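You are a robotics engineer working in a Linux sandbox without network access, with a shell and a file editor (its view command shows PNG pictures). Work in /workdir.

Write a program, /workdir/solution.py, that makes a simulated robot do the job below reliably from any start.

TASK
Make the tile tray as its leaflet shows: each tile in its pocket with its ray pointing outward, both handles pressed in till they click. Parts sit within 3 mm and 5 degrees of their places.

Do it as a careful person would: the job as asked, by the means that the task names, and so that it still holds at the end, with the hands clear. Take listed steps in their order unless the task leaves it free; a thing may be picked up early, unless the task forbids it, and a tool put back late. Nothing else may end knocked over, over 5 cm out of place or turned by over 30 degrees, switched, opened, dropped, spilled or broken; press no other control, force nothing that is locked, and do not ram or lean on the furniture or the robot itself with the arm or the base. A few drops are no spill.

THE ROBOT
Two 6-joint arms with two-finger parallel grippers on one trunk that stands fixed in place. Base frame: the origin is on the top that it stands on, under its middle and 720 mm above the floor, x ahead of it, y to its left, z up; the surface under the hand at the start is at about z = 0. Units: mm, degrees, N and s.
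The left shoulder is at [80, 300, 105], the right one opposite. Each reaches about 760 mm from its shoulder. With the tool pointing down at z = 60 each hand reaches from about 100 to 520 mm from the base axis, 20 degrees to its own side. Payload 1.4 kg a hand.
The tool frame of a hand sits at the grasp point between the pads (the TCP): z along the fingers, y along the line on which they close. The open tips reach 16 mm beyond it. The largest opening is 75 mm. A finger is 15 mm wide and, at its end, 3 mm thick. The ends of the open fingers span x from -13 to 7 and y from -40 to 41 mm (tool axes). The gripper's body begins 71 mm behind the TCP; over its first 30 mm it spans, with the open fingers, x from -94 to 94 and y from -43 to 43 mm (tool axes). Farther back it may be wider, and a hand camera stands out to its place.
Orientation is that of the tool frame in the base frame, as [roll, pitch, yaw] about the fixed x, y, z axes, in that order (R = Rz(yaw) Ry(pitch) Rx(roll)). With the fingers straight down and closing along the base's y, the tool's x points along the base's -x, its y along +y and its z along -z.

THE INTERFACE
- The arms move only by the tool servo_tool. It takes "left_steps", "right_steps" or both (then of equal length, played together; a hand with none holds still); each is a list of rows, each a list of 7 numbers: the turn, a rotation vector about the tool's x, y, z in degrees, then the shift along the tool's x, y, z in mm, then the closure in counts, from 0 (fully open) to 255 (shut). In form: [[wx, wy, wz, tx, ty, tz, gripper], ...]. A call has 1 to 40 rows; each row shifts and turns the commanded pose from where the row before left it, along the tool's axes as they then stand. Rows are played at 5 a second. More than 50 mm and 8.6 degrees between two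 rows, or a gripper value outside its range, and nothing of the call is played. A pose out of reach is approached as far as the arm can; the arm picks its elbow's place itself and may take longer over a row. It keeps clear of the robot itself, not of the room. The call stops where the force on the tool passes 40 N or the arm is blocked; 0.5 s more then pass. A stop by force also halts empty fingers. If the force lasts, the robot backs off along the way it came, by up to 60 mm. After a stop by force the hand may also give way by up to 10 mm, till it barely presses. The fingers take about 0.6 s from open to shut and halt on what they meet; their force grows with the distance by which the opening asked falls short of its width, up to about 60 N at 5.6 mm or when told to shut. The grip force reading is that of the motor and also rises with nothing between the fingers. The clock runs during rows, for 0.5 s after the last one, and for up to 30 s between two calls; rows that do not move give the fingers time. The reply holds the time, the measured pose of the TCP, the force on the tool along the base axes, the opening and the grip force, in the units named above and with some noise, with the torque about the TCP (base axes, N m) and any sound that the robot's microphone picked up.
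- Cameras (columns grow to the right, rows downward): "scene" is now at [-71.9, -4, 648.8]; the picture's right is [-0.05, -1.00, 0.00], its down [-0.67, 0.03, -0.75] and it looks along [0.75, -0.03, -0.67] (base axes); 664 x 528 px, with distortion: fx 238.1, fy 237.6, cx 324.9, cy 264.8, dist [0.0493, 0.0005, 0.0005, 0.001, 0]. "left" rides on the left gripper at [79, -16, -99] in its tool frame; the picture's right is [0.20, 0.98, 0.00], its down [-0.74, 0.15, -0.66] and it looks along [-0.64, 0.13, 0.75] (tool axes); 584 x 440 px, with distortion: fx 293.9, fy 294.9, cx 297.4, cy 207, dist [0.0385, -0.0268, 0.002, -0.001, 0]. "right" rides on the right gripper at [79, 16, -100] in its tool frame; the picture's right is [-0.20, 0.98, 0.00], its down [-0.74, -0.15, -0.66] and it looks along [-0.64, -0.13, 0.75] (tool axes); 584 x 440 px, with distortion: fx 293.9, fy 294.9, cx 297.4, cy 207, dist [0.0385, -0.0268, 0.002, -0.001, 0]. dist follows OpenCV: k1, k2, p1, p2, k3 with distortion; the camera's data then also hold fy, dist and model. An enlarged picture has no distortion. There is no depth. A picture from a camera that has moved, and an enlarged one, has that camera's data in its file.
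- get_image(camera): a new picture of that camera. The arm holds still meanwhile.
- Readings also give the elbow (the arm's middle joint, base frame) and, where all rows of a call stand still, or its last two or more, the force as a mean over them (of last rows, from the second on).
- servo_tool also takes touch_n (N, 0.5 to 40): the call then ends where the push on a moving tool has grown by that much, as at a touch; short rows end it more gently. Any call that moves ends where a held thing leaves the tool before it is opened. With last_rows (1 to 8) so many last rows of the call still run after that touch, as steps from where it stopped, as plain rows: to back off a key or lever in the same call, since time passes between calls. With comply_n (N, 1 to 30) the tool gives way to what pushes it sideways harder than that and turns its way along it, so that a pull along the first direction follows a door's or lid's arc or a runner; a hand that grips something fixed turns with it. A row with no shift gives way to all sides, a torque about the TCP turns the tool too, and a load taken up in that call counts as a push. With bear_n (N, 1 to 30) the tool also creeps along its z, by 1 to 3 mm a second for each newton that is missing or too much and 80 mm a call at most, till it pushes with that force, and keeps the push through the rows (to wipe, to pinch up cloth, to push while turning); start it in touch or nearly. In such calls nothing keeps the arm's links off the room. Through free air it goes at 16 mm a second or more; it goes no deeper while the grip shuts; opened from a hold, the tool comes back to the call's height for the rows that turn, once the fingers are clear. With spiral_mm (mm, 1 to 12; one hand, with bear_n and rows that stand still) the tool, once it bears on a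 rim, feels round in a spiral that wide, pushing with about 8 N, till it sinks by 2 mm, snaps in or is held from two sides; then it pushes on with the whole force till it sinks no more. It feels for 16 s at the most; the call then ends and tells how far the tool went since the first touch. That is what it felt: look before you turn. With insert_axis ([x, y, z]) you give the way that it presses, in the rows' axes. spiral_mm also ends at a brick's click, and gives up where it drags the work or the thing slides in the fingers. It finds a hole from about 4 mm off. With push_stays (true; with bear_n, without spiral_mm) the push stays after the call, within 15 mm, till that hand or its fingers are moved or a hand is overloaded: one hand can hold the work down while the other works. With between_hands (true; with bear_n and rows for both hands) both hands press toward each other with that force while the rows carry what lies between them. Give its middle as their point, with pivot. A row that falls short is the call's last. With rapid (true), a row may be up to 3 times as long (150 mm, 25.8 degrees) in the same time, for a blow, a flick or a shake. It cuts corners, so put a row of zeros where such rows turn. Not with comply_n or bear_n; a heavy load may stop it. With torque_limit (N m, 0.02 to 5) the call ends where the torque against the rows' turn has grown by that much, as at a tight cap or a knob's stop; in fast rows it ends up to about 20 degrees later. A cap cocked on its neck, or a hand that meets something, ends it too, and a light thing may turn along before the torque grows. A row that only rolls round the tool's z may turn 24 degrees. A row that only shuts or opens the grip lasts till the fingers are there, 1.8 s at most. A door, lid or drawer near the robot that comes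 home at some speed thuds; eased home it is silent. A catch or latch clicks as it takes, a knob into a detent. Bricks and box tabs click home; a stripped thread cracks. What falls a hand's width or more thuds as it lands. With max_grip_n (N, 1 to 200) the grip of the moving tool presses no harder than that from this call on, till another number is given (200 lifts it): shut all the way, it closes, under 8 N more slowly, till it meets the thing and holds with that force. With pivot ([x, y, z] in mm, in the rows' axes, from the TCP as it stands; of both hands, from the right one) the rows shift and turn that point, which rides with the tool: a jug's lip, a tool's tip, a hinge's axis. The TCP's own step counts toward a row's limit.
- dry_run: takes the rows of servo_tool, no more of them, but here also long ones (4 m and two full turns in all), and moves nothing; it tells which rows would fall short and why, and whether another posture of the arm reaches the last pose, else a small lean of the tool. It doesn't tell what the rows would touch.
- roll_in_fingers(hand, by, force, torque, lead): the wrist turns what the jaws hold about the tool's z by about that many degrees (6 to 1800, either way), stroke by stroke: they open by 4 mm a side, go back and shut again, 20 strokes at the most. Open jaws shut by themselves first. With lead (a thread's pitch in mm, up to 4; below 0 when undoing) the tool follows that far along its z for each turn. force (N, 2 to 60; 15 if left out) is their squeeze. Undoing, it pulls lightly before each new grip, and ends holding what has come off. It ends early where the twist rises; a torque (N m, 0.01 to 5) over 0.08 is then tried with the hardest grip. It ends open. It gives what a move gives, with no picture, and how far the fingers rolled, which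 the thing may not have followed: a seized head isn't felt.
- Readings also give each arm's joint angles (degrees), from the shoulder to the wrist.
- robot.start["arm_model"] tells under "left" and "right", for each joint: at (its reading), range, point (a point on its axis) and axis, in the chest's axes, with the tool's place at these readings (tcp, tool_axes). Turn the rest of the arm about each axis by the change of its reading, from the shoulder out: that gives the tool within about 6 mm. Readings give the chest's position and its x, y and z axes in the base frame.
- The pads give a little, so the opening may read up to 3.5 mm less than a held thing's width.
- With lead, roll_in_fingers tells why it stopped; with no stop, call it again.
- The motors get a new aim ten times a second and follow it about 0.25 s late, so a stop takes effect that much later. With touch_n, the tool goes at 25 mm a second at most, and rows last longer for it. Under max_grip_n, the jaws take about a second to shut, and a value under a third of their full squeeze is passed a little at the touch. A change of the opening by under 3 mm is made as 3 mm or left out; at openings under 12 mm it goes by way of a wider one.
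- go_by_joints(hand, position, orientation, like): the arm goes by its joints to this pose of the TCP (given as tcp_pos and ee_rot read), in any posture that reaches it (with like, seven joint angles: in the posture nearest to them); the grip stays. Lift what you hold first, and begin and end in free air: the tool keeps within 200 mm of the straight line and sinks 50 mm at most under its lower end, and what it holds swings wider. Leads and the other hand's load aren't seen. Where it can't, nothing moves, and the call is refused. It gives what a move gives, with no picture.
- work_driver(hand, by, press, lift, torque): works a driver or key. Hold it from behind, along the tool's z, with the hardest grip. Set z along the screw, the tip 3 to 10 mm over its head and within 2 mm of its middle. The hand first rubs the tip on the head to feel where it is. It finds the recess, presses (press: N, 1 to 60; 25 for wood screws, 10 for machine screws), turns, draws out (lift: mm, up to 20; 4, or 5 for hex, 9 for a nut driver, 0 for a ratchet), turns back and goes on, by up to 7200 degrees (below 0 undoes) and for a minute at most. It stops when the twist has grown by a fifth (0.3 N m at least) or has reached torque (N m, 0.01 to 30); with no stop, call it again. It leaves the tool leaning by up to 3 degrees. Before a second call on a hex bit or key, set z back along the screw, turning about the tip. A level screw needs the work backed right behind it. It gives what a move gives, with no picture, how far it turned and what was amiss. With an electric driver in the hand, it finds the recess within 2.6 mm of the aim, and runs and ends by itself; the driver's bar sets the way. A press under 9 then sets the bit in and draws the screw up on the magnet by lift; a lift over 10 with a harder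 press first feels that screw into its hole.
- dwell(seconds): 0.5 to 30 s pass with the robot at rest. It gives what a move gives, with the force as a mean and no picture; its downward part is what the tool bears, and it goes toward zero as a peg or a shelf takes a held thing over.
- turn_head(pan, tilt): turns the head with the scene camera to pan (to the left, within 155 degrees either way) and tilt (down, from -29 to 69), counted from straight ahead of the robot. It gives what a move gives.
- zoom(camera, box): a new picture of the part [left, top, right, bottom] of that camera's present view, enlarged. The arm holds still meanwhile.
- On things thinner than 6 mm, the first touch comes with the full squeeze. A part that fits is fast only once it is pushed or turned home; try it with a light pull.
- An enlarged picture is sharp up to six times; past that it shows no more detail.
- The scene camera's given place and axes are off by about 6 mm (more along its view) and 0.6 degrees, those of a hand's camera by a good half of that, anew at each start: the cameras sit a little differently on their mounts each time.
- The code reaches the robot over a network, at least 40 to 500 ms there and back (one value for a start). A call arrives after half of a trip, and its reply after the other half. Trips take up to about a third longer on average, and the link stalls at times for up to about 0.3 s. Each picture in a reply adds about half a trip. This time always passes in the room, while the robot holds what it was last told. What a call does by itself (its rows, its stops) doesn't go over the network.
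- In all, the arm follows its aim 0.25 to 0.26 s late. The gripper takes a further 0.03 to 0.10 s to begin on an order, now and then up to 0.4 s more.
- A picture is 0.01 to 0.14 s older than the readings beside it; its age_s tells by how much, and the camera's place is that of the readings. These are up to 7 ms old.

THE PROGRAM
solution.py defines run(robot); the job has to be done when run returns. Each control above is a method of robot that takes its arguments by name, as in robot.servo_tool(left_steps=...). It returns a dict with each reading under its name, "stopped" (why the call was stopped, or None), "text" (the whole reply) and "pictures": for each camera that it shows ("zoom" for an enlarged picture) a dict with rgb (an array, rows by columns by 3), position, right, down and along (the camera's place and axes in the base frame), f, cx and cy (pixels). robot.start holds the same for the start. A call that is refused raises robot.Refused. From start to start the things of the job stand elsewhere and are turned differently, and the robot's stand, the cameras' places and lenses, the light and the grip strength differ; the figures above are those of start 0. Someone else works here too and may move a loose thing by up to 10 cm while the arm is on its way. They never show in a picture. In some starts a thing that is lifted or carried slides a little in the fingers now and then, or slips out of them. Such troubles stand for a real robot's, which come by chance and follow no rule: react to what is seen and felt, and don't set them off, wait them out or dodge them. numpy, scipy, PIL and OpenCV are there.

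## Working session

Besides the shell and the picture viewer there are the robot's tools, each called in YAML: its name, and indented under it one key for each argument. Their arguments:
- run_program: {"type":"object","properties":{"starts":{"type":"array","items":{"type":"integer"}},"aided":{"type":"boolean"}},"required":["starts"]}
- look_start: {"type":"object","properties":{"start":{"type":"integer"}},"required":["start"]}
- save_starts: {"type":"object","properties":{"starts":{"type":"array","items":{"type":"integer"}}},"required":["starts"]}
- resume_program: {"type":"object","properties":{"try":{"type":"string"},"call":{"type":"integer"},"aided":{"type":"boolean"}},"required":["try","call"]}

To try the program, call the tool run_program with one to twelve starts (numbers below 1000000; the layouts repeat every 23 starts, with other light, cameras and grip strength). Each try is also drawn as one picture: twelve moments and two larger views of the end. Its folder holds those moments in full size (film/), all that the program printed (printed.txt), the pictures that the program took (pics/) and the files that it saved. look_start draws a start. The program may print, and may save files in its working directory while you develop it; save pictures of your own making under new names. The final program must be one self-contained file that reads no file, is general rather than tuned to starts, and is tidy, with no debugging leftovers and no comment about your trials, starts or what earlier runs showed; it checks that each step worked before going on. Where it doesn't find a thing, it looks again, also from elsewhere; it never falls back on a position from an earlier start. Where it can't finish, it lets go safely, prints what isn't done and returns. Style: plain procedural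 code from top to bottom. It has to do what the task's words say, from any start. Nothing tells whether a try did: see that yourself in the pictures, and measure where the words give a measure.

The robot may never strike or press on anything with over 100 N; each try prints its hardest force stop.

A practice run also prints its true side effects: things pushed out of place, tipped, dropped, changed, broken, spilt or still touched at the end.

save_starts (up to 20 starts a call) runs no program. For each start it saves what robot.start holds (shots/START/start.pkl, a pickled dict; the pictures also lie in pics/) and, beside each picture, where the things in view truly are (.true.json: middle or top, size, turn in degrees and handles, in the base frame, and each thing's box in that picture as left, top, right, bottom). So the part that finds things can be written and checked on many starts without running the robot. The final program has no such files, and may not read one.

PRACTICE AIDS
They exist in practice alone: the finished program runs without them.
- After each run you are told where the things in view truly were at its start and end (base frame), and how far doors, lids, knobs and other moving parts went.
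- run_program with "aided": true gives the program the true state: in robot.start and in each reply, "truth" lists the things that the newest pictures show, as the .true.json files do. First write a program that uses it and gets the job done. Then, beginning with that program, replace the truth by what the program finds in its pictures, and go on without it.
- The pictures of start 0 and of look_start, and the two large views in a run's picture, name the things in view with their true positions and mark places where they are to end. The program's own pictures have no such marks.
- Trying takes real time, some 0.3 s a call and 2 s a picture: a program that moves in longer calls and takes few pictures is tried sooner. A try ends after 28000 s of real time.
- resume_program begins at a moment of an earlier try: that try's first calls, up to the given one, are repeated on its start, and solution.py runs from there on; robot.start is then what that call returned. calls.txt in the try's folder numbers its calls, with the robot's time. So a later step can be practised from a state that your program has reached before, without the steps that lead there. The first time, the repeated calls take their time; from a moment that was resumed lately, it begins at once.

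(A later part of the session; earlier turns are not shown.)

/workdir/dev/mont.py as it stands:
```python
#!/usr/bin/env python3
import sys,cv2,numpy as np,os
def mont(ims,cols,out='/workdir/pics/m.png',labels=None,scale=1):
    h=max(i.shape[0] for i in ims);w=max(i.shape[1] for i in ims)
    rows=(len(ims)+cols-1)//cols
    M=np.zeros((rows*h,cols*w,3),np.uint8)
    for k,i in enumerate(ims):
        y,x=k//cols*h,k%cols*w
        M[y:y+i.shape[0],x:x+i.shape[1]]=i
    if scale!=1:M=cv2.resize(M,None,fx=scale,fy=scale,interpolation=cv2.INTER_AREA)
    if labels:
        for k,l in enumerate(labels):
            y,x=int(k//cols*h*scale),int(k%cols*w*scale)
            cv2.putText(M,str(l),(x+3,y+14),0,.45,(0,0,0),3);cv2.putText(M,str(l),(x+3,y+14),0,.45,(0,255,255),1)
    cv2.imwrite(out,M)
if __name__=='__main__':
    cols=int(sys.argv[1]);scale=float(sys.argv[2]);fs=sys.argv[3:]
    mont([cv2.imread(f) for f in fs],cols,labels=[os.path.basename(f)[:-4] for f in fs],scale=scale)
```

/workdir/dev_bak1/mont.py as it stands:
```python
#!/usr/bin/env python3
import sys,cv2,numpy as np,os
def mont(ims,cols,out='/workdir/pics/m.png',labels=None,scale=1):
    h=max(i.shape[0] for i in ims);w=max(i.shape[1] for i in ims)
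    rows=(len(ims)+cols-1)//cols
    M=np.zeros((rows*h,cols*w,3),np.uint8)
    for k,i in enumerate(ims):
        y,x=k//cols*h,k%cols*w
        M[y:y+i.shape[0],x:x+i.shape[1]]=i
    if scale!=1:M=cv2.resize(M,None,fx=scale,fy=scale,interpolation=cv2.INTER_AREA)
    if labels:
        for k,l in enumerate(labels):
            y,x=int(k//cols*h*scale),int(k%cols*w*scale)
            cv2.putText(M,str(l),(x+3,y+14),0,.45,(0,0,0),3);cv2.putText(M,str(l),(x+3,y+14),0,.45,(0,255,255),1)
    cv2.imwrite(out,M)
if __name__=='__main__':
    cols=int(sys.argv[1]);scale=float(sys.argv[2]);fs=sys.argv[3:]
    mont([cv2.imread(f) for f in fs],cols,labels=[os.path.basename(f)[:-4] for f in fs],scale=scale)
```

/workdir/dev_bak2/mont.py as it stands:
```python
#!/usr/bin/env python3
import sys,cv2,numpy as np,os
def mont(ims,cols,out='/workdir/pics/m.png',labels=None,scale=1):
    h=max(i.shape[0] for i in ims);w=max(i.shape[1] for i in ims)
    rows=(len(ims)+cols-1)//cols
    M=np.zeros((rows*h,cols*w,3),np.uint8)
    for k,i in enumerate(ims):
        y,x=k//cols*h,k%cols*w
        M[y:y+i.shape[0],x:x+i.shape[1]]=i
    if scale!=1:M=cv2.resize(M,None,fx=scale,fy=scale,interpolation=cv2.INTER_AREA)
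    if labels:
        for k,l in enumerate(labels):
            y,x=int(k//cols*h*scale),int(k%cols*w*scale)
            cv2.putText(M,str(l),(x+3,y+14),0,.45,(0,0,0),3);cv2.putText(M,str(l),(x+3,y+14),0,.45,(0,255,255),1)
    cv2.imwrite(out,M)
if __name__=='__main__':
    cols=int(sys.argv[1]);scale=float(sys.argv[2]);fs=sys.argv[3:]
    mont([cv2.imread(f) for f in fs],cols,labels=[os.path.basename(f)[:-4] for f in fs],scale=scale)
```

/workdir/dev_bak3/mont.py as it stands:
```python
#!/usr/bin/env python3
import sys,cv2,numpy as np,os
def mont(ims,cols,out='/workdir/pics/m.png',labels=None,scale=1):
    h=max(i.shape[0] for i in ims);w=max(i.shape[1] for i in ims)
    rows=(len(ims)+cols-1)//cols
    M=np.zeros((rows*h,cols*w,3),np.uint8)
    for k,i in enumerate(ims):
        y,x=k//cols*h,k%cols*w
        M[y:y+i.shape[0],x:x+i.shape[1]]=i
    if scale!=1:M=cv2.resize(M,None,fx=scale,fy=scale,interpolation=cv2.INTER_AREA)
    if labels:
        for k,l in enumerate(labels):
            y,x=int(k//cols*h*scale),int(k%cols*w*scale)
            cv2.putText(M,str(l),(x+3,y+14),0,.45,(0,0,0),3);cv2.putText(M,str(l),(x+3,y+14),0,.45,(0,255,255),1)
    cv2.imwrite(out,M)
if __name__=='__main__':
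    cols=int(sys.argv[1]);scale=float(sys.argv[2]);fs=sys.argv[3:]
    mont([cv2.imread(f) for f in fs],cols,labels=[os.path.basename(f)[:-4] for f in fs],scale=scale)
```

run_program:
  starts: [35,36,37,38,39,40,41,42,43,44,45,47]
  aided: false

```text
start 35: the program ran to its end; ended at 1008 s after 559 calls; force stops 0; side effects: none; picture: runs/025_start35/film.png
truly, at the start (base frame, mm): teal tile middle [295.0, 415.0, 15.0], turned -94.0 degrees; blue tile middle [381.0, 467.0, 15.0], turned -29.0 degrees; purple tile middle [484.0, -400.0, 15.0], turned -153.0 degrees; green tile middle [278.0, -406.0, 15.0], turned 101.0 degrees; yellow tile middle [460.0, 345.0, 15.0], turned -115.0 degrees; pink tile middle [458.0, -309.0, 15.0], turned 160.0 degrees; white tile middle [380.0, 330.0, 15.0], turned 92.0 degrees; orange tile middle [241.0, -234.0, 15.0], turned 59.0 degrees; red tile middle [295.0, 330.0, 15.0], turned 3.0 degrees; tray handle middle [470.0, 119.0, 31.0], turned 51.0 degrees; tray handle middle [456.0, -96.0, 6.0], turned -4.0 degrees; tile work board middle [355.0, 245.0, 11.0], turned -90.0 degrees; tile parts board middle [372.0, -388.0, 5.0], turned -92.0 degrees; tray frame middle [310.0, 147.0, 17.0], turned -90.0 degrees; tile tray leaflet middle [648.0, 1.0, 133.0], turned -90.0 degrees
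truly, at the end (base frame, mm): teal tile middle [363.0, 201.0, 24.0], turned -90.0 degrees; blue tile middle [363.0, 148.0, 24.0], turned -90.0 degrees; purple tile middle [363.0, 94.0, 24.0], turned -90.0 degrees; green tile middle [311.0, 200.0, 24.0], turned -90.0 degrees; yellow tile middle [310.0, 147.0, 24.0], turned 180.0 degrees; pink tile middle [311.0, 95.0, 24.0], turned -90.0 degrees; white tile middle [257.0, 201.0, 24.0], turned -90.0 degrees; orange tile middle [257.0, 149.0, 24.0], turned -90.0 degrees; red tile middle [258.0, 94.0, 24.0], turned -90.0 degrees; tray handle middle [310.0, 50.0, 36.0], turned 90.0 degrees; tray handle middle [311.0, 246.0, 36.0], turned -90.0 degrees; tile parts board middle [372.0, -388.0, 5.0], turned -92.0 degrees
The tray is finished.

start 36: the program ran to its end; ended at 1355 s after 673 calls; force stops 0; side effects: none; picture: runs/025_start36/film.png
truly, at the start (base frame, mm): teal tile middle [307.0, 480.0, 15.0], turned -35.0 degrees; blue tile middle [504.0, 573.0, 14.0], turned 160.0 degrees; purple tile middle [454.0, -184.0, 15.0], turned 42.0 degrees; green tile middle [168.0, -150.0, 12.0], turned 144.0 degrees; yellow tile middle [494.0, 474.0, 15.0], turned -174.0 degrees; pink tile middle [242.0, -333.0, 15.0], turned 122.0 degrees; white tile middle [412.0, 564.0, 15.0], turned 136.0 degrees; orange tile middle [329.0, -276.0, 15.0], turned -147.0 degrees; red tile middle [450.0, 406.0, 15.0], turned 170.0 degrees; tray handle middle [514.0, 221.0, 15.0], turned 4.0 degrees; tray handle middle [383.0, 103.0, 10.0], turned -90.0 degrees; tile parts board middle [335.0, -248.0, 5.0], turned -90.0 degrees; tile work board middle [355.0, 345.0, 11.0], turned -90.0 degrees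; tray frame middle [310.0, 247.0, 17.0], turned -90.0 degrees
truly, at the end (base frame, mm): teal tile middle [363.0, 301.0, 24.0], turned -90.0 degrees; blue tile middle [363.0, 248.0, 24.0], turned -90.0 degrees; purple tile middle [363.0, 194.0, 24.0], turned -90.0 degrees; green tile middle [311.0, 300.0, 24.0], turned -90.0 degrees; yellow tile middle [310.0, 248.0, 24.0], turned 180.0 degrees; pink tile middle [310.0, 195.0, 24.0], turned -90.0 degrees; white tile middle [257.0, 300.0, 24.0], turned -91.0 degrees; orange tile middle [258.0, 248.0, 24.0], turned -90.0 degrees; red tile middle [258.0, 195.0, 24.0], turned -90.0 degrees; tray handle middle [311.0, 149.0, 36.0], turned -90.0 degrees; tray handle middle [311.0, 345.0, 36.0], turned -91.0 degrees; tile parts board middle [335.0, -248.0, 5.0], turned -90.0 degrees
The tray is finished.

start 37: the program ran to its end; ended at 1097 s after 737 calls; force stops 0; side effects: none; picture: runs/025_start37/film.png
truly, at the start (base frame, mm): teal tile middle [340.0, 451.0, 15.0], turned 158.0 degrees; blue tile middle [426.0, 468.0, 15.0], turned -77.0 degrees; purple tile middle [269.0, -387.0, 15.0], turned 153.0 degrees; green tile middle [455.0, -361.0, 15.0], turned -129.0 degrees; yellow tile middle [510.0, 476.0, 14.0], turned -154.0 degrees; pink tile middle [352.0, -418.0, 15.0], turned 127.0 degrees; white tile middle [463.0, 327.0, 15.0], turned 165.0 degrees; orange tile middle [477.0, -227.0, 15.0], turned -39.0 degrees; red tile middle [261.0, 318.0, 15.0], turned 141.0 degrees; tray handle middle [497.0, 224.0, 22.0], turned 180.0 degrees; tray handle middle [452.0, 12.0, 14.0], turned -98.0 degrees; tile parts board middle [350.0, -341.0, 5.0], turned -92.0 degrees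; tile work board middle [355.0, 245.0, 11.0], turned -90.0 degrees; tile tray leaflet middle [648.0, 22.0, 133.0], turned -90.0 degrees; order tray middle [430.0, 880.0, 195.0], turned -90.0 degrees; tray frame middle [310.0, 147.0, 17.0], turned -90.0 degrees
truly, at the end (base frame, mm): teal tile middle [363.0, 200.0, 24.0], turned -90.0 degrees; blue tile middle [362.0, 148.0, 24.0], turned -90.0 degrees; purple tile middle [362.0, 94.0, 24.0], turned -90.0 degrees; green tile middle [309.0, 200.0, 24.0], turned -90.0 degrees; yellow tile middle [310.0, 147.0, 24.0], turned -180.0 degrees; pink tile middle [309.0, 95.0, 24.0], turned -90.0 degrees; white tile middle [257.0, 201.0, 24.0], turned -90.0 degrees; orange tile middle [256.0, 148.0, 24.0], turned -90.0 degrees; red tile middle [257.0, 94.0, 24.0], turned -90.0 degrees; tray handle middle [309.0, 245.0, 36.0], turned 89.0 degrees; tray handle middle [310.0, 49.0, 36.0], turned -90.0 degrees; tile parts board middle [350.0, -341.0, 5.0], turned -92.0 degrees
Slipped from the right hand: green
Slipped from the right hand: green
Slipped from the right hand: pink
The tray is finished.

start 38: the program ran to its end; ended at 920 s after 613 calls; force stops 0; side effects: none; picture: runs/025_start38/film.png
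truly, at the start (base frame, mm): teal tile middle [310.0, 507.0, 15.0], turned -175.0 degrees; blue tile middle [475.0, 502.0, 15.0], turned 174.0 degrees; purple tile middle [309.0, -345.0, 15.0], turned -116.0 degrees; green tile middle [503.0, -231.0, 15.0], turned 176.0 degrees; yellow tile middle [519.0, 425.0, 13.0], turned -137.0 degrees; pink tile middle [337.0, -191.0, 15.0], turned -20.0 degrees; white tile middle [387.0, 454.0, 15.0], turned 62.0 degrees; orange tile middle [467.0, -290.0, 15.0], turned 176.0 degrees; red tile middle [261.0, 401.0, 15.0], turned 114.0 degrees; tray handle middle [476.0, 256.0, 31.0], turned 56.0 degrees; tray handle middle [332.0, 33.0, 6.0], turned -85.0 degrees; tile parts board middle [368.0, -303.0, 5.0], turned -93.0 degrees; order tray middle [430.0, 930.0, 195.0], turned -90.0 degrees; tile work board middle [355.0, 295.0, 11.0], turned -90.0 degrees
truly, at the end (base frame, mm): teal tile middle [364.0, 250.0, 24.0], turned -90.0 degrees; blue tile middle [364.0, 198.0, 24.0], turned -90.0 degrees; purple tile middle [363.0, 144.0, 24.0], turned -90.0 degrees; green tile middle [312.0, 250.0, 24.0], turned -90.0 degrees; yellow tile middle [310.0, 197.0, 24.0], turned -180.0 degrees; pink tile middle [312.0, 145.0, 24.0], turned -90.0 degrees; white tile middle [257.0, 251.0, 24.0], turned -90.0 degrees; orange tile middle [258.0, 197.0, 24.0], turned -90.0 degrees; red tile middle [257.0, 145.0, 24.0], turned -90.0 degrees; tray handle middle [311.0, 100.0, 36.0], turned 90.0 degrees; tray handle middle [311.0, 296.0, 36.0], turned -90.0 degrees; tile parts board middle [368.0, -303.0, 5.0], turned -93.0 degrees
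The tray is finished.

start 39: the program ran to its end; ended at 911 s after 631 calls; force stops 0; side effects: none; picture: runs/025_start39/film.png
truly, at the start (base frame, mm): teal tile middle [465.0, 452.0, 15.0], turned -111.0 degrees; blue tile middle [313.0, 453.0, 15.0], turned 136.0 degrees; purple tile middle [455.0, -225.0, 15.0], turned 87.0 degrees; green tile middle [325.0, -340.0, 15.0], turned -85.0 degrees; yellow tile middle [505.0, 328.0, 15.0], turned -62.0 degrees; pink tile middle [245.0, -195.0, 15.0], turned 10.0 degrees; white tile middle [406.0, 305.0, 15.0], turned -10.0 degrees; orange tile middle [422.0, -353.0, 15.0], turned -24.0 degrees; red tile middle [265.0, 303.0, 15.0], turned -164.0 degrees; tray handle middle [492.0, 211.0, 23.0], turned 180.0 degrees; tray handle middle [470.0, 41.0, 16.0], turned -65.0 degrees; tile parts board middle [356.0, -307.0, 5.0], turned -87.0 degrees; tile work board middle [355.0, 245.0, 11.0], turned -90.0 degrees; tray frame middle [310.0, 147.0, 17.0], turned -90.0 degrees; tile tray leaflet middle [644.0, 2.0, 133.0], turned -89.0 degrees
truly, at the end (base frame, mm): teal tile middle [362.0, 200.0, 24.0], turned -90.0 degrees; blue tile middle [363.0, 147.0, 24.0], turned -90.0 degrees; purple tile middle [363.0, 93.0, 24.0], turned -90.0 degrees; green tile middle [309.0, 199.0, 24.0], turned -90.0 degrees; yellow tile middle [309.0, 146.0, 24.0], turned -90.0 degrees; pink tile middle [310.0, 94.0, 24.0], turned -90.0 degrees; white tile middle [257.0, 200.0, 24.0], turned -90.0 degrees; orange tile middle [257.0, 145.0, 24.0], turned -90.0 degrees; red tile middle [257.0, 92.0, 24.0], turned -90.0 degrees; tray handle middle [310.0, 48.0, 36.0], turned 90.0 degrees; tray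 handle middle [309.0, 244.0, 36.0], turned 90.0 degrees; tile parts board middle [356.0, -307.0, 5.0], turned -87.0 degrees
The tray is finished.

start 40: the program ran to its end; ended at 949 s after 630 calls; force stops 0; side effects: none; picture: runs/025_start40/film.png
truly, at the start (base frame, mm): teal tile middle [382.0, 584.0, 12.0], turned 18.0 degrees; blue tile middle [275.0, 526.0, 15.0], turned -73.0 degrees; purple tile middle [414.0, -281.0, 15.0], turned -120.0 degrees; green tile middle [282.0, -165.0, 15.0], turned 98.0 degrees; yellow tile middle [476.0, 562.0, 15.0], turned -45.0 degrees; pink tile middle [318.0, -258.0, 15.0], turned 72.0 degrees; white tile middle [380.0, 430.0, 15.0], turned 92.0 degrees; orange tile middle [323.0, -355.0, 15.0], turned -17.0 degrees; red tile middle [464.0, 439.0, 15.0], turned 168.0 degrees; tray handle middle [510.0, 175.0, 15.0], turned 0.0 degrees; tray handle middle [469.0, 29.0, 6.0], turned -62.0 degrees; tile parts board middle [413.0, -280.0, 5.0], turned -95.0 degrees; tile work board middle [355.0, 345.0, 11.0], turned -90.0 degrees; tray frame middle [310.0, 247.0, 17.0], turned -90.0 degrees; order tray middle [430.0, 980.0, 195.0], turned -90.0 degrees
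truly, at the end (base frame, mm): teal tile middle [364.0, 301.0, 24.0], turned -90.0 degrees; blue tile middle [363.0, 248.0, 24.0], turned -90.0 degrees; purple tile middle [364.0, 194.0, 24.0], turned -90.0 degrees; green tile middle [311.0, 300.0, 24.0], turned -90.0 degrees; yellow tile middle [310.0, 248.0, 24.0], turned -90.0 degrees; pink tile middle [311.0, 195.0, 24.0], turned -90.0 degrees; white tile middle [258.0, 300.0, 24.0], turned -90.0 degrees; orange tile middle [258.0, 247.0, 24.0], turned -90.0 degrees; red tile middle [257.0, 195.0, 24.0], turned -90.0 degrees; tray handle middle [521.0, 173.0, 21.0], turned -2.0 degrees; tray handle middle [310.0, 345.0, 36.0], turned -90.0 degrees; tile parts board middle [413.0, -280.0, 5.0], turned -95.0 degrees
Slipped from the left hand: second handle
Not in place: second handle

start 41: the program ran to its end; ended at 844 s after 517 calls; force stops 0; side effects: none; picture: runs/025_start41/film.png
truly, at the start (base frame, mm): teal tile middle [261.0, 445.0, 15.0], turned -16.0 degrees; blue tile middle [397.0, 482.0, 15.0], turned -82.0 degrees; purple tile middle [218.0, -184.0, 15.0], turned 76.0 degrees; green tile middle [292.0, -200.0, 15.0], turned -64.0 degrees; yellow tile middle [483.0, 405.0, 15.0], turned 6.0 degrees; pink tile middle [482.0, -212.0, 15.0], turned -100.0 degrees; white tile middle [488.0, 509.0, 15.0], turned 42.0 degrees; orange tile middle [454.0, -284.0, 15.0], turned -121.0 degrees; red tile middle [363.0, 357.0, 15.0], turned 66.0 degrees; tray handle middle [517.0, 236.0, 16.0], turned 1.0 degrees; tray handle middle [410.0, -165.0, 16.0], turned -164.0 degrees; tile parts board middle [360.0, -293.0, 5.0], turned -92.0 degrees; tile work board middle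 [355.0, 295.0, 11.0], turned -90.0 degrees; order tray middle [430.0, 930.0, 195.0], turned -90.0 degrees; tray frame middle [310.0, 197.0, 17.0], turned -90.0 degrees
truly, at the end (base frame, mm): teal tile middle [363.0, 251.0, 24.0], turned -90.0 degrees; blue tile middle [363.0, 198.0, 24.0], turned -90.0 degrees; purple tile middle [363.0, 144.0, 24.0], turned -90.0 degrees; green tile middle [310.0, 250.0, 24.0], turned -90.0 degrees; yellow tile middle [310.0, 198.0, 24.0], turned 0.0 degrees; pink tile middle [311.0, 144.0, 24.0], turned -90.0 degrees; white tile middle [258.0, 251.0, 24.0], turned -90.0 degrees; orange tile middle [258.0, 196.0, 24.0], turned -90.0 degrees; red tile middle [257.0, 144.0, 24.0], turned -90.0 degrees; tray handle middle [310.0, 295.0, 36.0], turned -90.0 degrees; tray handle middle [311.0, 99.0, 36.0], turned -90.0 degrees; tile parts board middle [360.0, -293.0, 5.0], turned -92.0 degrees
The tray is finished.

start 42: the program ran to its end; ended at 846 s after 579 calls; force stops 0; side effects: none; picture: runs/025_start42/film.png
truly, at the start (base frame, mm): teal tile middle [354.0, 483.0, 12.0], turned -7.0 degrees; blue tile middle [270.0, 449.0, 15.0], turned 158.0 degrees; purple tile middle [461.0, -250.0, 15.0], turned -70.0 degrees; green tile middle [265.0, -320.0, 15.0], turned -42.0 degrees; yellow tile middle [492.0, 428.0, 15.0], turned -35.0 degrees; pink tile middle [243.0, -231.0, 15.0], turned 80.0 degrees; white tile middle [526.0, 310.0, 12.0], turned 123.0 degrees; orange tile middle [390.0, -393.0, 15.0], turned 177.0 degrees; red tile middle [312.0, 345.0, 15.0], turned 6.0 degrees; tray handle middle [470.0, 230.0, 33.0], turned 0.0 degrees; tray handle middle [398.0, -163.0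, 13.0], turned 77.0 degrees; tile parts board middle [365.0, -330.0, 5.0], turned -91.0 degrees; tile work board middle [355.0, 245.0, 11.0], turned -90.0 degrees; tile tray leaflet middle [640.0, 10.0, 133.0], turned -90.0 degrees; tray frame middle [310.0, 147.0, 17.0], turned -90.0 degrees; order tray middle [430.0, 880.0, 195.0], turned -90.0 degrees
truly, at the end (base frame, mm): teal tile middle [363.0, 201.0, 24.0], turned -89.0 degrees; blue tile middle [364.0, 148.0, 24.0], turned -90.0 degrees; purple tile middle [363.0, 94.0, 24.0], turned -90.0 degrees; green tile middle [311.0, 200.0, 24.0], turned -90.0 degrees; yellow tile middle [309.0, 147.0, 24.0], turned -90.0 degrees; pink tile middle [309.0, 95.0, 24.0], turned -90.0 degrees; white tile middle [257.0, 200.0, 24.0], turned -90.0 degrees; orange tile middle [257.0, 147.0, 24.0], turned -90.0 degrees; red tile middle [258.0, 93.0, 24.0], turned -90.0 degrees; tray handle middle [310.0, 49.0, 36.0], turned -89.0 degrees; tray handle middle [310.0, 245.0, 36.0], turned -91.0 degrees; tile parts board middle [365.0, -330.0, 5.0], turned -91.0 degrees
The tray is finished.

start 43: the program ran to its end; ended at 1108 s after 660 calls; force stops 0; side effects: none; picture: runs/025_start43/film.png
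truly, at the start (base frame, mm): teal tile middle [493.0, 462.0, 15.0], turned 31.0 degrees; blue tile middle [229.0, 479.0, 12.0], turned -175.0 degrees; purple tile middle [312.0, -407.0, 15.0], turned 149.0 degrees; green tile middle [415.0, -427.0, 15.0], turned 114.0 degrees; yellow tile middle [306.0, 344.0, 15.0], turned -6.0 degrees; pink tile middle [257.0, -215.0, 15.0], turned 96.0 degrees; white tile middle [466.0, 325.0, 15.0], turned -162.0 degrees; orange tile middle [458.0, -226.0, 15.0], turned 166.0 degrees; red tile middle [385.0, 441.0, 15.0], turned 104.0 degrees; tray handle middle [480.0, 178.0, 16.0], turned 92.0 degrees; tray handle middle [471.0, -76.0, 6.0], turned 141.0 degrees; tile parts board middle [375.0, -340.0, 5.0], turned -90.0 degrees; tile work board middle [355.0, 245.0, 11.0], turned -90.0 degrees; tray frame middle [310.0, 147.0, 17.0], turned -90.0 degrees; tile tray leaflet middle [640.0, 10.0, 133.0], turned -90.0 degrees
truly, at the end (base frame, mm): teal tile middle [497.0, 495.0, 15.0], turned 23.0 degrees; blue tile middle [247.0, 459.0, 32.0], turned -92.0 degrees; purple tile middle [312.0, -407.0, 15.0], turned 149.0 degrees; green tile middle [177.0, 440.0, 28.0], turned -56.0 degrees; yellow tile middle [206.0, 395.0, 29.0], turned -56.0 degrees; pink tile middle [236.0, 352.0, 31.0], turned -56.0 degrees; white tile middle [452.0, 363.0, 15.0], turned -170.0 degrees; orange tile middle [215.0, 3.0, 5.0], turned -90.0 degrees; red tile middle [387.0, 488.0, 15.0], turned 97.0 degrees; tray handle middle [446.0, 215.0, 16.0], turned 84.0 degrees; tray handle middle [471.0, -76.0, 6.0], turned 141.0 degrees; tile parts board middle [375.0, -340.0, 5.0], turned -90.0 degrees; tray frame middle [206.0, 395.0, 22.0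], turned -56.0 degrees
Not in place: orange, teal, purple, white, red, first handle, second handle

start 44: the program ran to its end; ended at 1033 s after 603 calls; force stops 0; side effects: none; picture: runs/025_start44/film.png
truly, at the start (base frame, mm): teal tile middle [421.0, 414.0, 15.0], turned 48.0 degrees; blue tile middle [265.0, 582.0, 12.0], turned 110.0 degrees; purple tile middle [492.0, -191.0, 15.0], turned -48.0 degrees; green tile middle [414.0, -239.0, 15.0], turned -20.0 degrees; yellow tile middle [521.0, 538.0, 13.0], turned 142.0 degrees; pink tile middle [262.0, -308.0, 15.0], turned 19.0 degrees; white tile middle [526.0, 408.0, 11.0], turned 102.0 degrees; orange tile middle [408.0, -322.0, 15.0], turned 2.0 degrees; red tile middle [309.0, 506.0, 15.0], turned -111.0 degrees; tray handle middle [434.0, 181.0, 16.0], turned -174.0 degrees; tray handle middle [426.0, 9.0, 6.0], turned -105.0 degrees; tile parts board middle [375.0, -240.0, 5.0], turned -90.0 degrees; tile work board middle [355.0, 345.0, 11.0], turned -90.0 degrees; tray frame middle [310.0, 247.0, 17.0], turned -90.0 degrees; order tray middle [430.0, 980.0, 195.0], turned -90.0 degrees; tile tray leaflet middle [642.0, 77.0, 133.0], turned -89.0 degrees
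truly, at the end (base frame, mm): teal tile middle [362.0, 299.0, 24.0], turned -90.0 degrees; blue tile middle [362.0, 248.0, 24.0], turned -90.0 degrees; purple tile middle [363.0, 194.0, 24.0], turned -90.0 degrees; green tile middle [308.0, 300.0, 24.0], turned -90.0 degrees; yellow tile middle [308.0, 246.0, 24.0], turned 90.0 degrees; pink tile middle [308.0, 195.0, 24.0], turned -90.0 degrees; white tile middle [257.0, 300.0, 24.0], turned -90.0 degrees; orange tile middle [257.0, 248.0, 24.0], turned -90.0 degrees; red tile middle [256.0, 194.0, 24.0], turned -90.0 degrees; tray handle middle [309.0, 345.0, 36.0], turned -90.0 degrees; tray handle middle [309.0, 149.0, 36.0], turned -90.0 degrees; tile parts board middle [375.0, -240.0, 5.0], turned -90.0 degrees
The tray is finished.

start 45: the program ran to its end; ended at 851 s after 578 calls; force stops 0; side effects: none; picture: runs/025_start45/film.png
truly, at the start (base frame, mm): teal tile middle [274.0, 534.0, 15.0], turned -70.0 degrees; blue tile middle [380.0, 515.0, 15.0], turned -177.0 degrees; purple tile middle [463.0, -164.0, 15.0], turned 74.0 degrees; green tile middle [485.0, -273.0, 15.0], turned -12.0 degrees; yellow tile middle [446.0, 414.0, 15.0], turned 60.0 degrees; pink tile middle [344.0, -215.0, 15.0], turned -66.0 degrees; white tile middle [349.0, 445.0, 15.0], turned -28.0 degrees; orange tile middle [306.0, -374.0, 15.0], turned -63.0 degrees; red tile middle [464.0, 580.0, 13.0], turned 28.0 degrees; tray handle middle [437.0, 103.0, 14.0], turned -97.0 degrees; tray handle middle [464.0, 7.0, 6.0], turned 96.0 degrees; tile parts board middle [373.0, -286.0, 5.0], turned -83.0 degrees; tile work board middle [355.0, 345.0, 11.0], turned -90.0 degrees; tray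 frame middle [310.0, 247.0, 17.0], turned -90.0 degrees; order tray middle [430.0, 980.0, 195.0], turned -90.0 degrees
truly, at the end (base frame, mm): teal tile middle [363.0, 300.0, 24.0], turned -90.0 degrees; blue tile middle [364.0, 246.0, 24.0], turned -90.0 degrees; purple tile middle [363.0, 193.0, 24.0], turned -90.0 degrees; green tile middle [310.0, 299.0, 24.0], turned -90.0 degrees; yellow tile middle [310.0, 247.0, 24.0], turned 0.0 degrees; pink tile middle [312.0, 193.0, 24.0], turned -90.0 degrees; white tile middle [258.0, 299.0, 24.0], turned -90.0 degrees; orange tile middle [258.0, 246.0, 24.0], turned -90.0 degrees; red tile middle [257.0, 193.0, 24.0], turned -90.0 degrees; tray handle middle [311.0, 148.0, 36.0], turned -90.0 degrees; tray handle middle [311.0, 344.0, 36.0], turned -90.0 degrees; tile parts board middle [373.0, -286.0, 5.0], turned -83.0 degrees
Slipped from the left hand: green
The tray is finished.

start 47: the program ran to its end; ended at 950 s after 617 calls; force stops 0; side effects: none; picture: runs/025_start47/film.png
truly, at the start (base frame, mm): teal tile middle [463.0, 465.0, 15.0], turned 99.0 degrees; purple tile middle [281.0, -464.0, 15.0], turned -105.0 degrees; green tile middle [366.0, -292.0, 15.0], turned 86.0 degrees; yellow tile middle [386.0, 480.0, 12.0], turned -178.0 degrees; pink tile middle [240.0, -182.0, 5.0], turned 172.0 degrees; white tile middle [466.0, 376.0, 15.0], turned -106.0 degrees; orange tile middle [371.0, -420.0, 15.0], turned 164.0 degrees; red tile middle [344.0, 319.0, 15.0], turned -14.0 degrees; tray handle middle [470.0, 230.0, 33.0], turned 0.0 degrees; tray handle middle [485.0, 46.0, 16.0], turned -27.0 degrees; tile work board middle [355.0, 245.0, 11.0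], turned -90.0 degrees; tile parts board middle [391.0, -385.0, 5.0], turned -89.0 degrees; tray frame middle [310.0, 147.0, 17.0], turned -90.0 degrees; tile tray leaflet middle [640.0, 10.0, 133.0], turned -90.0 degrees
truly, at the end (base frame, mm): teal tile middle [363.0, 199.0, 24.0], turned -90.0 degrees; blue tile middle [362.0, 146.0, 24.0], turned -90.0 degrees; purple tile middle [363.0, 93.0, 24.0], turned -90.0 degrees; green tile middle [310.0, 199.0, 24.0], turned -90.0 degrees; yellow tile middle [309.0, 146.0, 24.0], turned 90.0 degrees; pink tile middle [308.0, 94.0, 24.0], turned -90.0 degrees; white tile middle [257.0, 199.0, 24.0], turned -90.0 degrees; orange tile middle [257.0, 148.0, 24.0], turned -90.0 degrees; red tile middle [257.0, 94.0, 24.0], turned -90.0 degrees; tray handle middle [309.0, 49.0, 36.0], turned -90.0 degrees; tray handle middle [310.0, 245.0, 36.0], turned 90.0 degrees; tile parts board middle [391.0, -385.0, 5.0], turned -89.0 degrees
The tray is finished.
```

View /workdir/runs/025_start43/film.png

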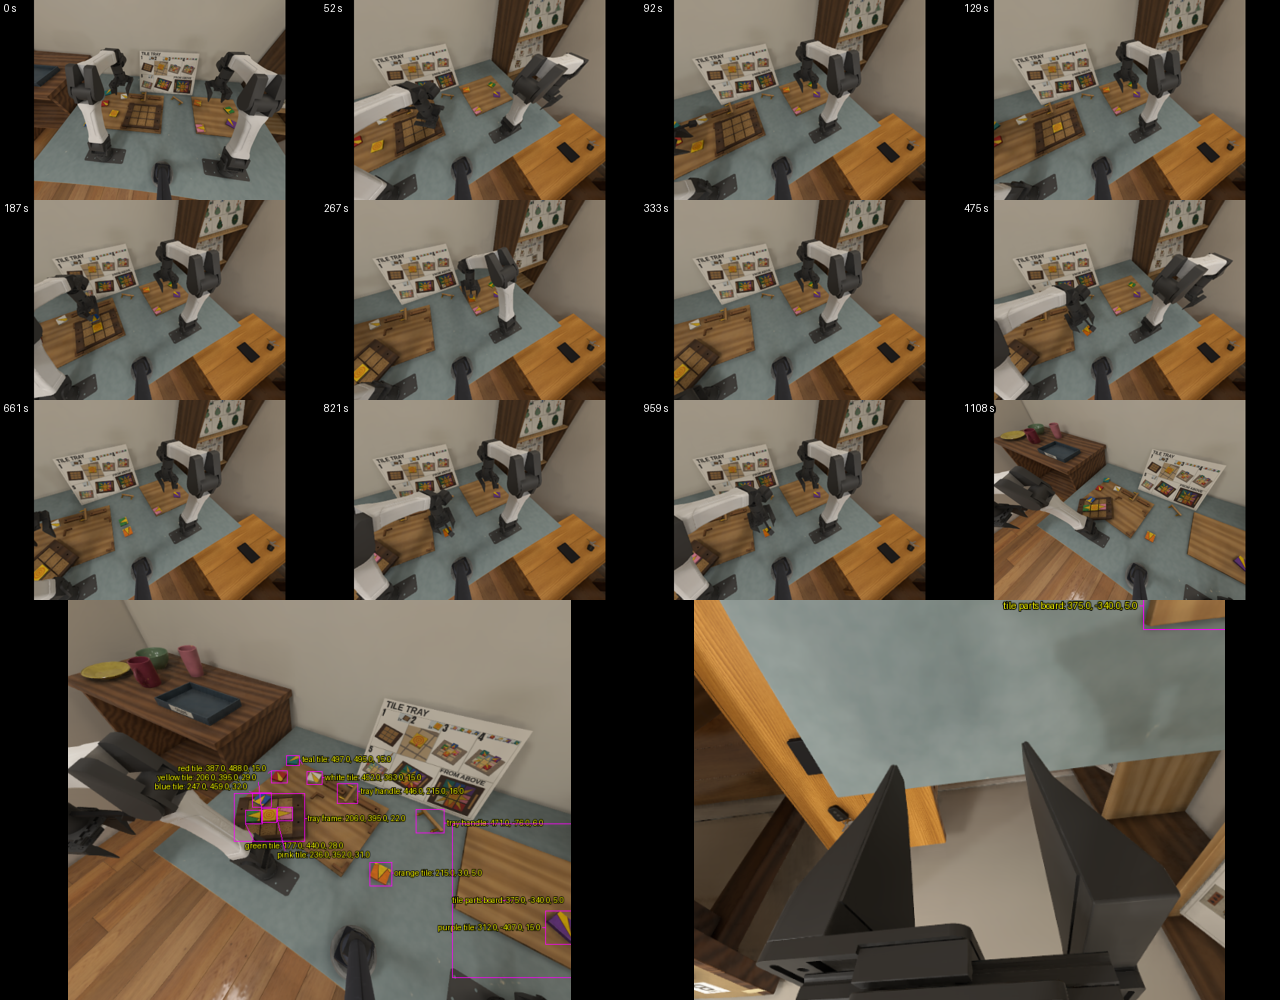

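```bash
cd /workdir; awk '{printf "%s:%s:%s ", $1,$2,substr($4,1,2)}' runs/025_start43/calls.txt | head -c 9000; ls runs/025_start43/film
```

```text
1:6.6:se 2:11.8:se 3:12.9:tu 4:13.0:zo 5:14.5:tu 6:14.5:zo 7:16.5:tu 8:16.5:zo 9:32.3:se 10:34.3:se 11:34.4:zo 12:34.5:zo 13:37.7:se 14:37.8:zo 15:37.9:zo 16:43.0:se 17:43.0:zo 18:43.2:zo 19:46.8:se 20:47.0:zo 21:47.2:zo 22:51.8:se 23:51.9:zo 24:58.7:se 25:58.8:zo 26:62.4:se 27:66.6:se 28:70.2:se 29:70.3:zo 30:70.4:zo 31:73.1:se 32:73.1:zo 33:73.2:zo 34:77.7:se 35:77.8:zo 36:77.9:zo 37:80.7:se 38:80.8:zo 39:80.9:zo 40:85.1:se 41:86.5:se 42:86.6:zo 43:88.5:zo 44:92.1:se 45:93.3:se 46:93.4:zo 47:95.4:se 48:96.8:se 49:98.2:se 50:100.0:se 51:103.6:se 52:103.7:zo 53:103.8:zo 54:105.8:se 55:107.8:se 56:109.7:se 57:111.7:se 58:113.7:se 59:115.7:se 60:117.6:se 61:117.7:zo 62:117.9:zo 63:119.2:se 64:120.5:se 65:122.0:se 66:123.4:se 67:123.5:zo 68:123.7:zo 69:127.1:se 70:127.2:zo 71:128.7:zo 72:132.7:se 73:133.9:se 74:134.0:zo 75:136.2:se 76:137.8:se 77:138.7:se 78:140.2:se 79:142.0:se 80:150.6:se 81:151.6:se 82:151.7:zo 83:153.2:se 84:154.7:se 85:155.7:se 86:157.3:se 87:158.7:se 88:164.9:se 89:168.0:se 90:168.0:zo 91:168.9:zo 92:172.4:se 93:175.8:se 94:176.9:se 95:177.0:zo 96:179.2:se 97:180.8:se 98:182.3:se 99:184.1:se 100:186.8:se 101:186.9:zo 102:187.1:zo 103:189.0:se 104:191.0:se 105:192.9:se 106:194.9:se 107:196.9:se 108:198.9:se 109:200.8:se 110:202.8:se 111:202.9:zo 112:203.1:zo 113:205.2:se 114:205.3:zo 115:205.6:zo 116:206.9:se 117:208.2:se 118:209.6:se 119:211.0:se 120:211.1:zo 121:211.5:zo 122:213.8:se 123:216.0:se 124:216.1:zo 125:216.9:zo 126:219.8:se 127:221.0:se 128:221.1:zo 129:223.2:se 130:223.2:zo 131:223.5:zo 132:225.4:se 133:225.5:zo 134:227.4:se 135:229.8:se 136:230.6:go 137:231.4:go 138:233.4:se 139:238.2:se 140:239.7:tu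 141:239.8:zo 142:241.2:tu 143:241.3:zo 144:243.2:tu 145:243.3:zo 146:253.4:se 147:256.2:se 148:256.3:zo 149:257.1:zo 150:261.6:se 151:262.8:se 152:262.8:zo 153:265.0:se 154:267.0:se 155:268.3:se 156:269.8:se 157:271.6:se 158:276.0:se 159:276.1:zo 160:277.5:se 161:279.1:se 162:280.1:se 163:281.7:se 164:283.0:se 165:286.4:se 166:286.5:zo 167:287.3:zo 168:290.7:se 169:293.5:se 170:296.9:se 171:298.1:se 172:298.1:zo 173:300.4:se 174:302.0:se 175:303.4:se 176:305.2:se 177:307.8:se 178:307.9:zo 179:308.0:zo 180:309.6:se 181:309.6:zo 182:309.8:zo 183:311.3:se 184:311.4:zo 185:311.6:zo 186:313.1:se 187:313.2:zo 188:313.3:zo 189:314.9:se 190:314.9:zo 191:315.1:zo 192:316.9:se 193:317.0:zo 194:317.1:zo 195:318.7:se 196:318.8:zo 197:318.9:zo 198:320.4:se 199:320.5:zo 200:320.7:zo 201:322.2:se 202:322.3:zo 203:322.4:zo 204:324.0:se 205:326.0:se 206:333.0:se 207:334.1:se 208:338.5:se 209:340.1:tu 210:340.1:zo 211:341.6:tu 212:341.7:zo 213:343.6:tu 214:343.7:zo 215:349.5:se 216:356.0:se 217:356.1:zo 218:357.6:se 219:359.1:se 220:360.1:se 221:361.7:se 222:363.1:se 223:365.5:se 224:365.5:zo 225:366.4:zo 226:369.6:se 227:370.8:se 228:370.9:zo 229:373.1:se 230:374.5:se 231:376.0:se 232:377.7:se 233:382.4:se 234:382.4:zo 235:382.6:zo 236:384.7:se 237:389.7:se 238:391.2:tu 239:391.3:zo 240:392.8:tu 241:392.8:zo 242:394.8:tu 243:394.8:zo 244:400.6:se 245:406.8:se 246:406.9:zo 247:408.4:se 248:409.9:se 249:410.9:se 250:412.7:se 251:414.1:se 252:418.4:se 253:418.5:zo 254:419.4:zo 255:427.7:se 256:428.9:se 257:429.0:zo 258:431.2:se 259:432.6:se 260:434.1:se 261:435.9:se 262:440.5:se 263:440.6:zo 264:440.8:zo 265:443.0:se 266:448.0:se 267:449.5:tu 268:449.6:zo 269:451.0:tu 270:451.1:zo 271:453.0:tu 272:453.1:zo 273:458.9:se 274:465.3:se 275:465.4:zo 276:466.9:se 277:468.4:se 278:469.4:se 279:471.2:se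 280:472.6:se 281:474.3:se 282:474.4:zo 283:475.4:zo 284:481.4:se 285:482.5:se 286:482.6:zo 287:484.8:se 288:486.8:se 289:488.1:se 290:489.6:se 291:491.6:se 292:496.2:se 293:496.3:zo 294:496.4:zo 295:498.5:se 296:503.5:se 297:505.0:tu 298:505.1:zo 299:506.6:tu 300:506.7:zo 301:508.6:tu 302:508.7:zo 303:514.4:se 304:521.0:se 305:521.0:zo 306:522.5:se 307:524.1:se 308:525.0:se 309:526.8:se 310:528.2:se 311:534.0:se 312:534.1:zo 313:534.8:zo 314:544.5:se 315:545.7:se 316:545.7:zo 317:547.9:se 318:549.9:se 319:551.3:se 320:552.8:se 321:554.5:se 322:556.4:se 323:556.5:zo 324:558.0:se 325:559.6:se 326:560.6:se 327:561.9:se 328:563.3:se 329:566.3:se 330:566.4:zo 331:567.2:zo 332:574.4:se 333:575.6:se 334:575.7:zo 335:577.9:se 336:579.8:se 337:581.4:se 338:582.9:se 339:584.9:se 340:586.0:se 341:586.1:zo 342:587.6:se 343:589.2:se 344:590.1:se 345:591.7:se 346:593.1:se 347:594.9:se 348:594.9:zo 349:595.7:zo 350:601.5:se 351:602.7:se 352:602.8:zo 353:605.0:se 354:606.5:se 355:607.5:se 356:609.3:se 357:611.3:se 358:612.5:se 359:612.5:zo 360:614.0:se 361:615.6:se 362:616.6:se 363:618.1:se 364:619.5:se 365:622.7:se 366:626.9:se 367:629.3:se 368:629.3:zo 369:630.1:zo 370:633.5:se 371:634.7:se 372:634.8:zo 373:636.9:se 374:638.9:se 375:640.3:se 376:641.7:se 377:643.5:se 378:649.3:se 379:649.4:zo 380:651.5:se 381:653.1:se 382:654.0:se 383:655.8:se 384:657.2:se 385:661.2:se 386:664.4:se 387:664.5:zo 388:665.8:zo 389:668.4:se 390:669.5:se 391:669.6:zo 392:671.8:se 393:673.8:se 394:675.4:se 395:677.0:se 396:679.0:se 397:684.6:se 398:684.7:zo 399:684.9:zo 400:686.8:se 401:688.8:se 402:690.8:se 403:690.9:zo 404:691.0:zo 405:693.1:se 406:695.1:se 407:695.2:zo 408:695.4:zo 409:697.5:se 410:699.5:se 411:701.6:se 412:703.6:se 413:705.6:se 414:707.6:se 415:709.5:se 416:709.6:zo 417:709.8:zo 418:711.1:se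 419:712.4:se 420:714.0:se 421:715.4:se 422:715.4:zo 423:715.7:zo 424:717.8:se 425:717.9:zo 426:719.2:zo 427:724.8:se 428:726.1:se 429:726.2:zo 430:728.4:se 431:729.8:se 432:731.3:se 433:733.1:se 434:739.5:se 435:739.6:zo 436:741.8:se 437:743.3:se 438:744.3:se 439:745.9:se 440:747.3:se 441:751.3:se 442:755.7:se 443:755.8:zo 444:757.2:zo 445:759.9:se 446:761.0:se 447:761.1:zo 448:763.3:se 449:765.3:se 450:767.3:se 451:769.3:se 452:770.9:se 453:772.5:se 454:774.5:se 455:778.7:se 456:778.8:zo 457:778.9:zo 458:781.2:se 459:783.1:se 460:785.1:se 461:787.1:se 462:789.1:se 463:791.0:se 464:793.0:se 465:793.1:zo 466:793.3:zo 467:795.6:se 468:797.6:se 469:797.7:zo 470:797.9:zo 471:799.4:se 472:800.7:se 473:802.3:se 474:803.7:se 475:803.7:zo 476:804.1:zo 477:807.7:se 478:807.8:zo 479:808.6:zo 480:815.4:se 481:816.6:se 482:816.6:zo 483:818.8:se 484:820.8:se 485:822.2:se 486:823.7:se 487:825.6:se 488:826.8:se 489:826.9:zo 490:828.4:se 491:830.0:se 492:831.0:se 493:832.5:se 494:833.9:se 495:836.9:se 496:837.0:zo 497:837.8:zo 498:844.2:se 499:845.4:se 500:845.4:zo 501:847.6:se 502:849.6:se 503:851.2:se 504:852.7:se 505:854.6:se 506:855.8:se 507:855.9:zo 508:857.4:se 509:859.0:se 510:859.9:se 511:861.5:se 512:862.9:se 513:864.7:se 514:864.7:zo 515:865.6:zo 516:871.2:se 517:872.4:se 518:872.5:zo 519:874.7:se 520:876.7:se 521:878.2:se 522:879.7:se 523:881.5:se 524:882.7:se 525:882.8:zo 526:884.3:se 527:885.9:se 528:886.8:se 529:888.2:se 530:889.6:se 531:893.8:se 532:893.8:zo 533:894.6:zo 534:902.5:se 535:903.6:se 536:903.7:zo 537:905.9:se 538:907.5:se 539:909.0:se 540:910.8:se 541:911.9:se 542:912.0:zo 543:913.5:se 544:915.1:se 545:916.0:se 546:917.6:se 547:919.0:se 548:921.5:se 549:921.6:zo 550:922.4:zo 551:928.5:se 552:929.6:se 553:929.7:zo 554:932.0:se 555:934.0:se 556:935.4:se 557:937.2:se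 558:939.1:se 559:940.2:se 560:940.3:zo 561:941.8:se 562:943.4:se 563:944.3:se 564:945.9:se 565:947.3:se 566:950.9:se 567:950.9:zo 568:951.8:zo 569:959.0:se 570:960.3:se 571:960.3:zo 572:962.5:se 573:964.1:se 574:965.1:se 575:966.6:se 576:968.3:se 577:969.5:se 578:969.6:zo 579:971.1:se 580:972.6:se 581:973.8:se 582:975.4:se 583:976.8:se 584:978.1:se 585:978.2:zo 586:979.0:zo 587:984.0:se 588:985.2:se 589:985.2:zo 590:987.5:se 591:989.0:se 592:990.5:se 593:992.5:se 594:993.6:se 595:993.7:zo 596:995.2:se 597:996.8:se 598:997.8:se 599:999.3:se 600:1000.7:se 601:1005.9:se 602:1006.0:zo 603:1006.8:zo 604:1015.4:se 605:1016.5:se 606:1016.6:zo 607:1018.8:se 608:1020.8:se 609:1022.8:se 610:1024.3:se 611:1026.0:se 612:1027.8:se 613:1029.0:se 614:1029.0:zo 615:1030.5:se 616:1032.1:se 617:1033.1:se 618:1034.7:se 619:1036.0:se 620:1039.0:se 621:1039.1:zo 622:1039.9:zo 623:1046.5:se 624:1047.7:se 625:1047.7:zo 626:1050.0:se 627:1051.9:se 628:1053.5:se 629:1054.5:se 630:1055.9:se 631:1057.7:se 632:1058.9:se 633:1059.0:zo 634:1060.4:se 635:1062.0:se 636:1063.0:se 637:1064.6:se 638:1066.0:se 639:1067.7:se 640:1067.8:zo 641:1068.7:zo 642:1074.0:se 643:1075.2:se 644:1075.3:zo 645:1077.5:se 646:1078.8:se 647:1080.5:se 648:1082.3:se 649:1083.5:se 650:1083.5:zo 651:1085.0:se 652:1086.6:se 653:1087.6:se 654:1089.2:se 655:1090.5:se 656:1093.3:se 657:1101.1:se 658:1102.3:se 659:1106.7:se 660:1108.4:tu 00_0s.png
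01_52s.png
02_92s.png
03_129s.png
04_187s.png
05_267s.png
06_333s.png
07_475s.png
08_661s.png
09_821s.png
10_959s.png
11_1108s.png
```

```bash
cd /workdir/runs/025_start43/pics; fs=$(ls *_zoom.png | awk -F_ '$1>=110 && $1<=150'); echo $fs; python3 /workdir/dev/mont.py 4 0.8 $fs; for f in $fs; do echo $f $(cat ${f%.png}.json | cut -c1-150); done
```

```text
112_zoom.png 113_zoom.png 118_zoom.png 125_zoom.png 126_zoom.png 136_zoom.png 137_zoom.png 139_zoom.png 140_zoom.png 146_zoom.png 147_zoom.png 150_zoom.png
112_zoom.png {"position": [148.7, -92.9, 167.4], "right": [-0.6867, 0.7266, 0.0244], "down": [0.5323, 0.4797, 0.6976], "along": [0.4951, 0.492, -0.7161], "f": 293.
113_zoom.png {"position": [148.7, -92.9, 167.4], "right": [-0.6867, 0.7265, 0.0245], "down": [0.5322, 0.4797, 0.6977], "along": [0.4951, 0.4922, -0.7161], "f": 675
118_zoom.png {"position": [155.2, -86.9, 149.4], "right": [-0.5811, 0.8136, 0.0212], "down": [0.6243, 0.4288, 0.6528], "along": [0.5221, 0.3926, -0.7572], "f": 647
125_zoom.png {"position": [292.0, 126.9, 159.7], "right": [-0.2523, 0.9674, 0.0204], "down": [0.7446, 0.1805, 0.6426], "along": [0.6179, 0.1774, -0.766], "f": 674.
126_zoom.png {"position": [292.0, 126.9, 159.7], "right": [-0.2523, 0.9674, 0.0205], "down": [0.7446, 0.1806, 0.6426], "along": [0.6179, 0.1774, -0.766], "f": 293.
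136_zoom.png {"position": [289.1, 127.0, 146.1], "right": [-0.2475, 0.9687, 0.0181], "down": [0.7483, 0.1793, 0.6386], "along": [0.6155, 0.1717, -0.7693], "f": 664
137_zoom.png {"position": [289.1, 126.9, 146.1], "right": [-0.2475, 0.9687, 0.0181], "down": [0.7483, 0.1793, 0.6386], "along": [0.6154, 0.1716, -0.7693], "f": 293
139_zoom.png {"position": [289.0, 125.9, 146.9], "right": [-0.2459, 0.9691, 0.0205], "down": [0.7546, 0.1781, 0.6317], "along": [0.6085, 0.1708, -0.775], "f": 664.
140_zoom.png {"position": [289.0, 125.9, 146.9], "right": [-0.2459, 0.9691, 0.0206], "down": [0.7547, 0.178, 0.6316], "along": [0.6084, 0.1708, -0.7751], "f": 293.
146_zoom.png {"position": [289.6, 125.7, 161.9], "right": [-0.2376, 0.9708, 0.035], "down": [0.7609, 0.1636, 0.6279], "along": [0.6037, 0.1758, -0.7776], "f": 308.
147_zoom.png {"position": [289.5, 125.7, 162.0], "right": [-0.2376, 0.9708, 0.035], "down": [0.7609, 0.1636, 0.6279], "along": [0.6037, 0.1758, -0.7776], "f": 685.
150_zoom.png {"position": [375.3, -219.4, 180.1], "right": [0.0952, 0.9953, 0.0174], "down": [0.7113, -0.0803, 0.6983], "along": [0.6964, -0.0542, -0.7155], "f": 2
```

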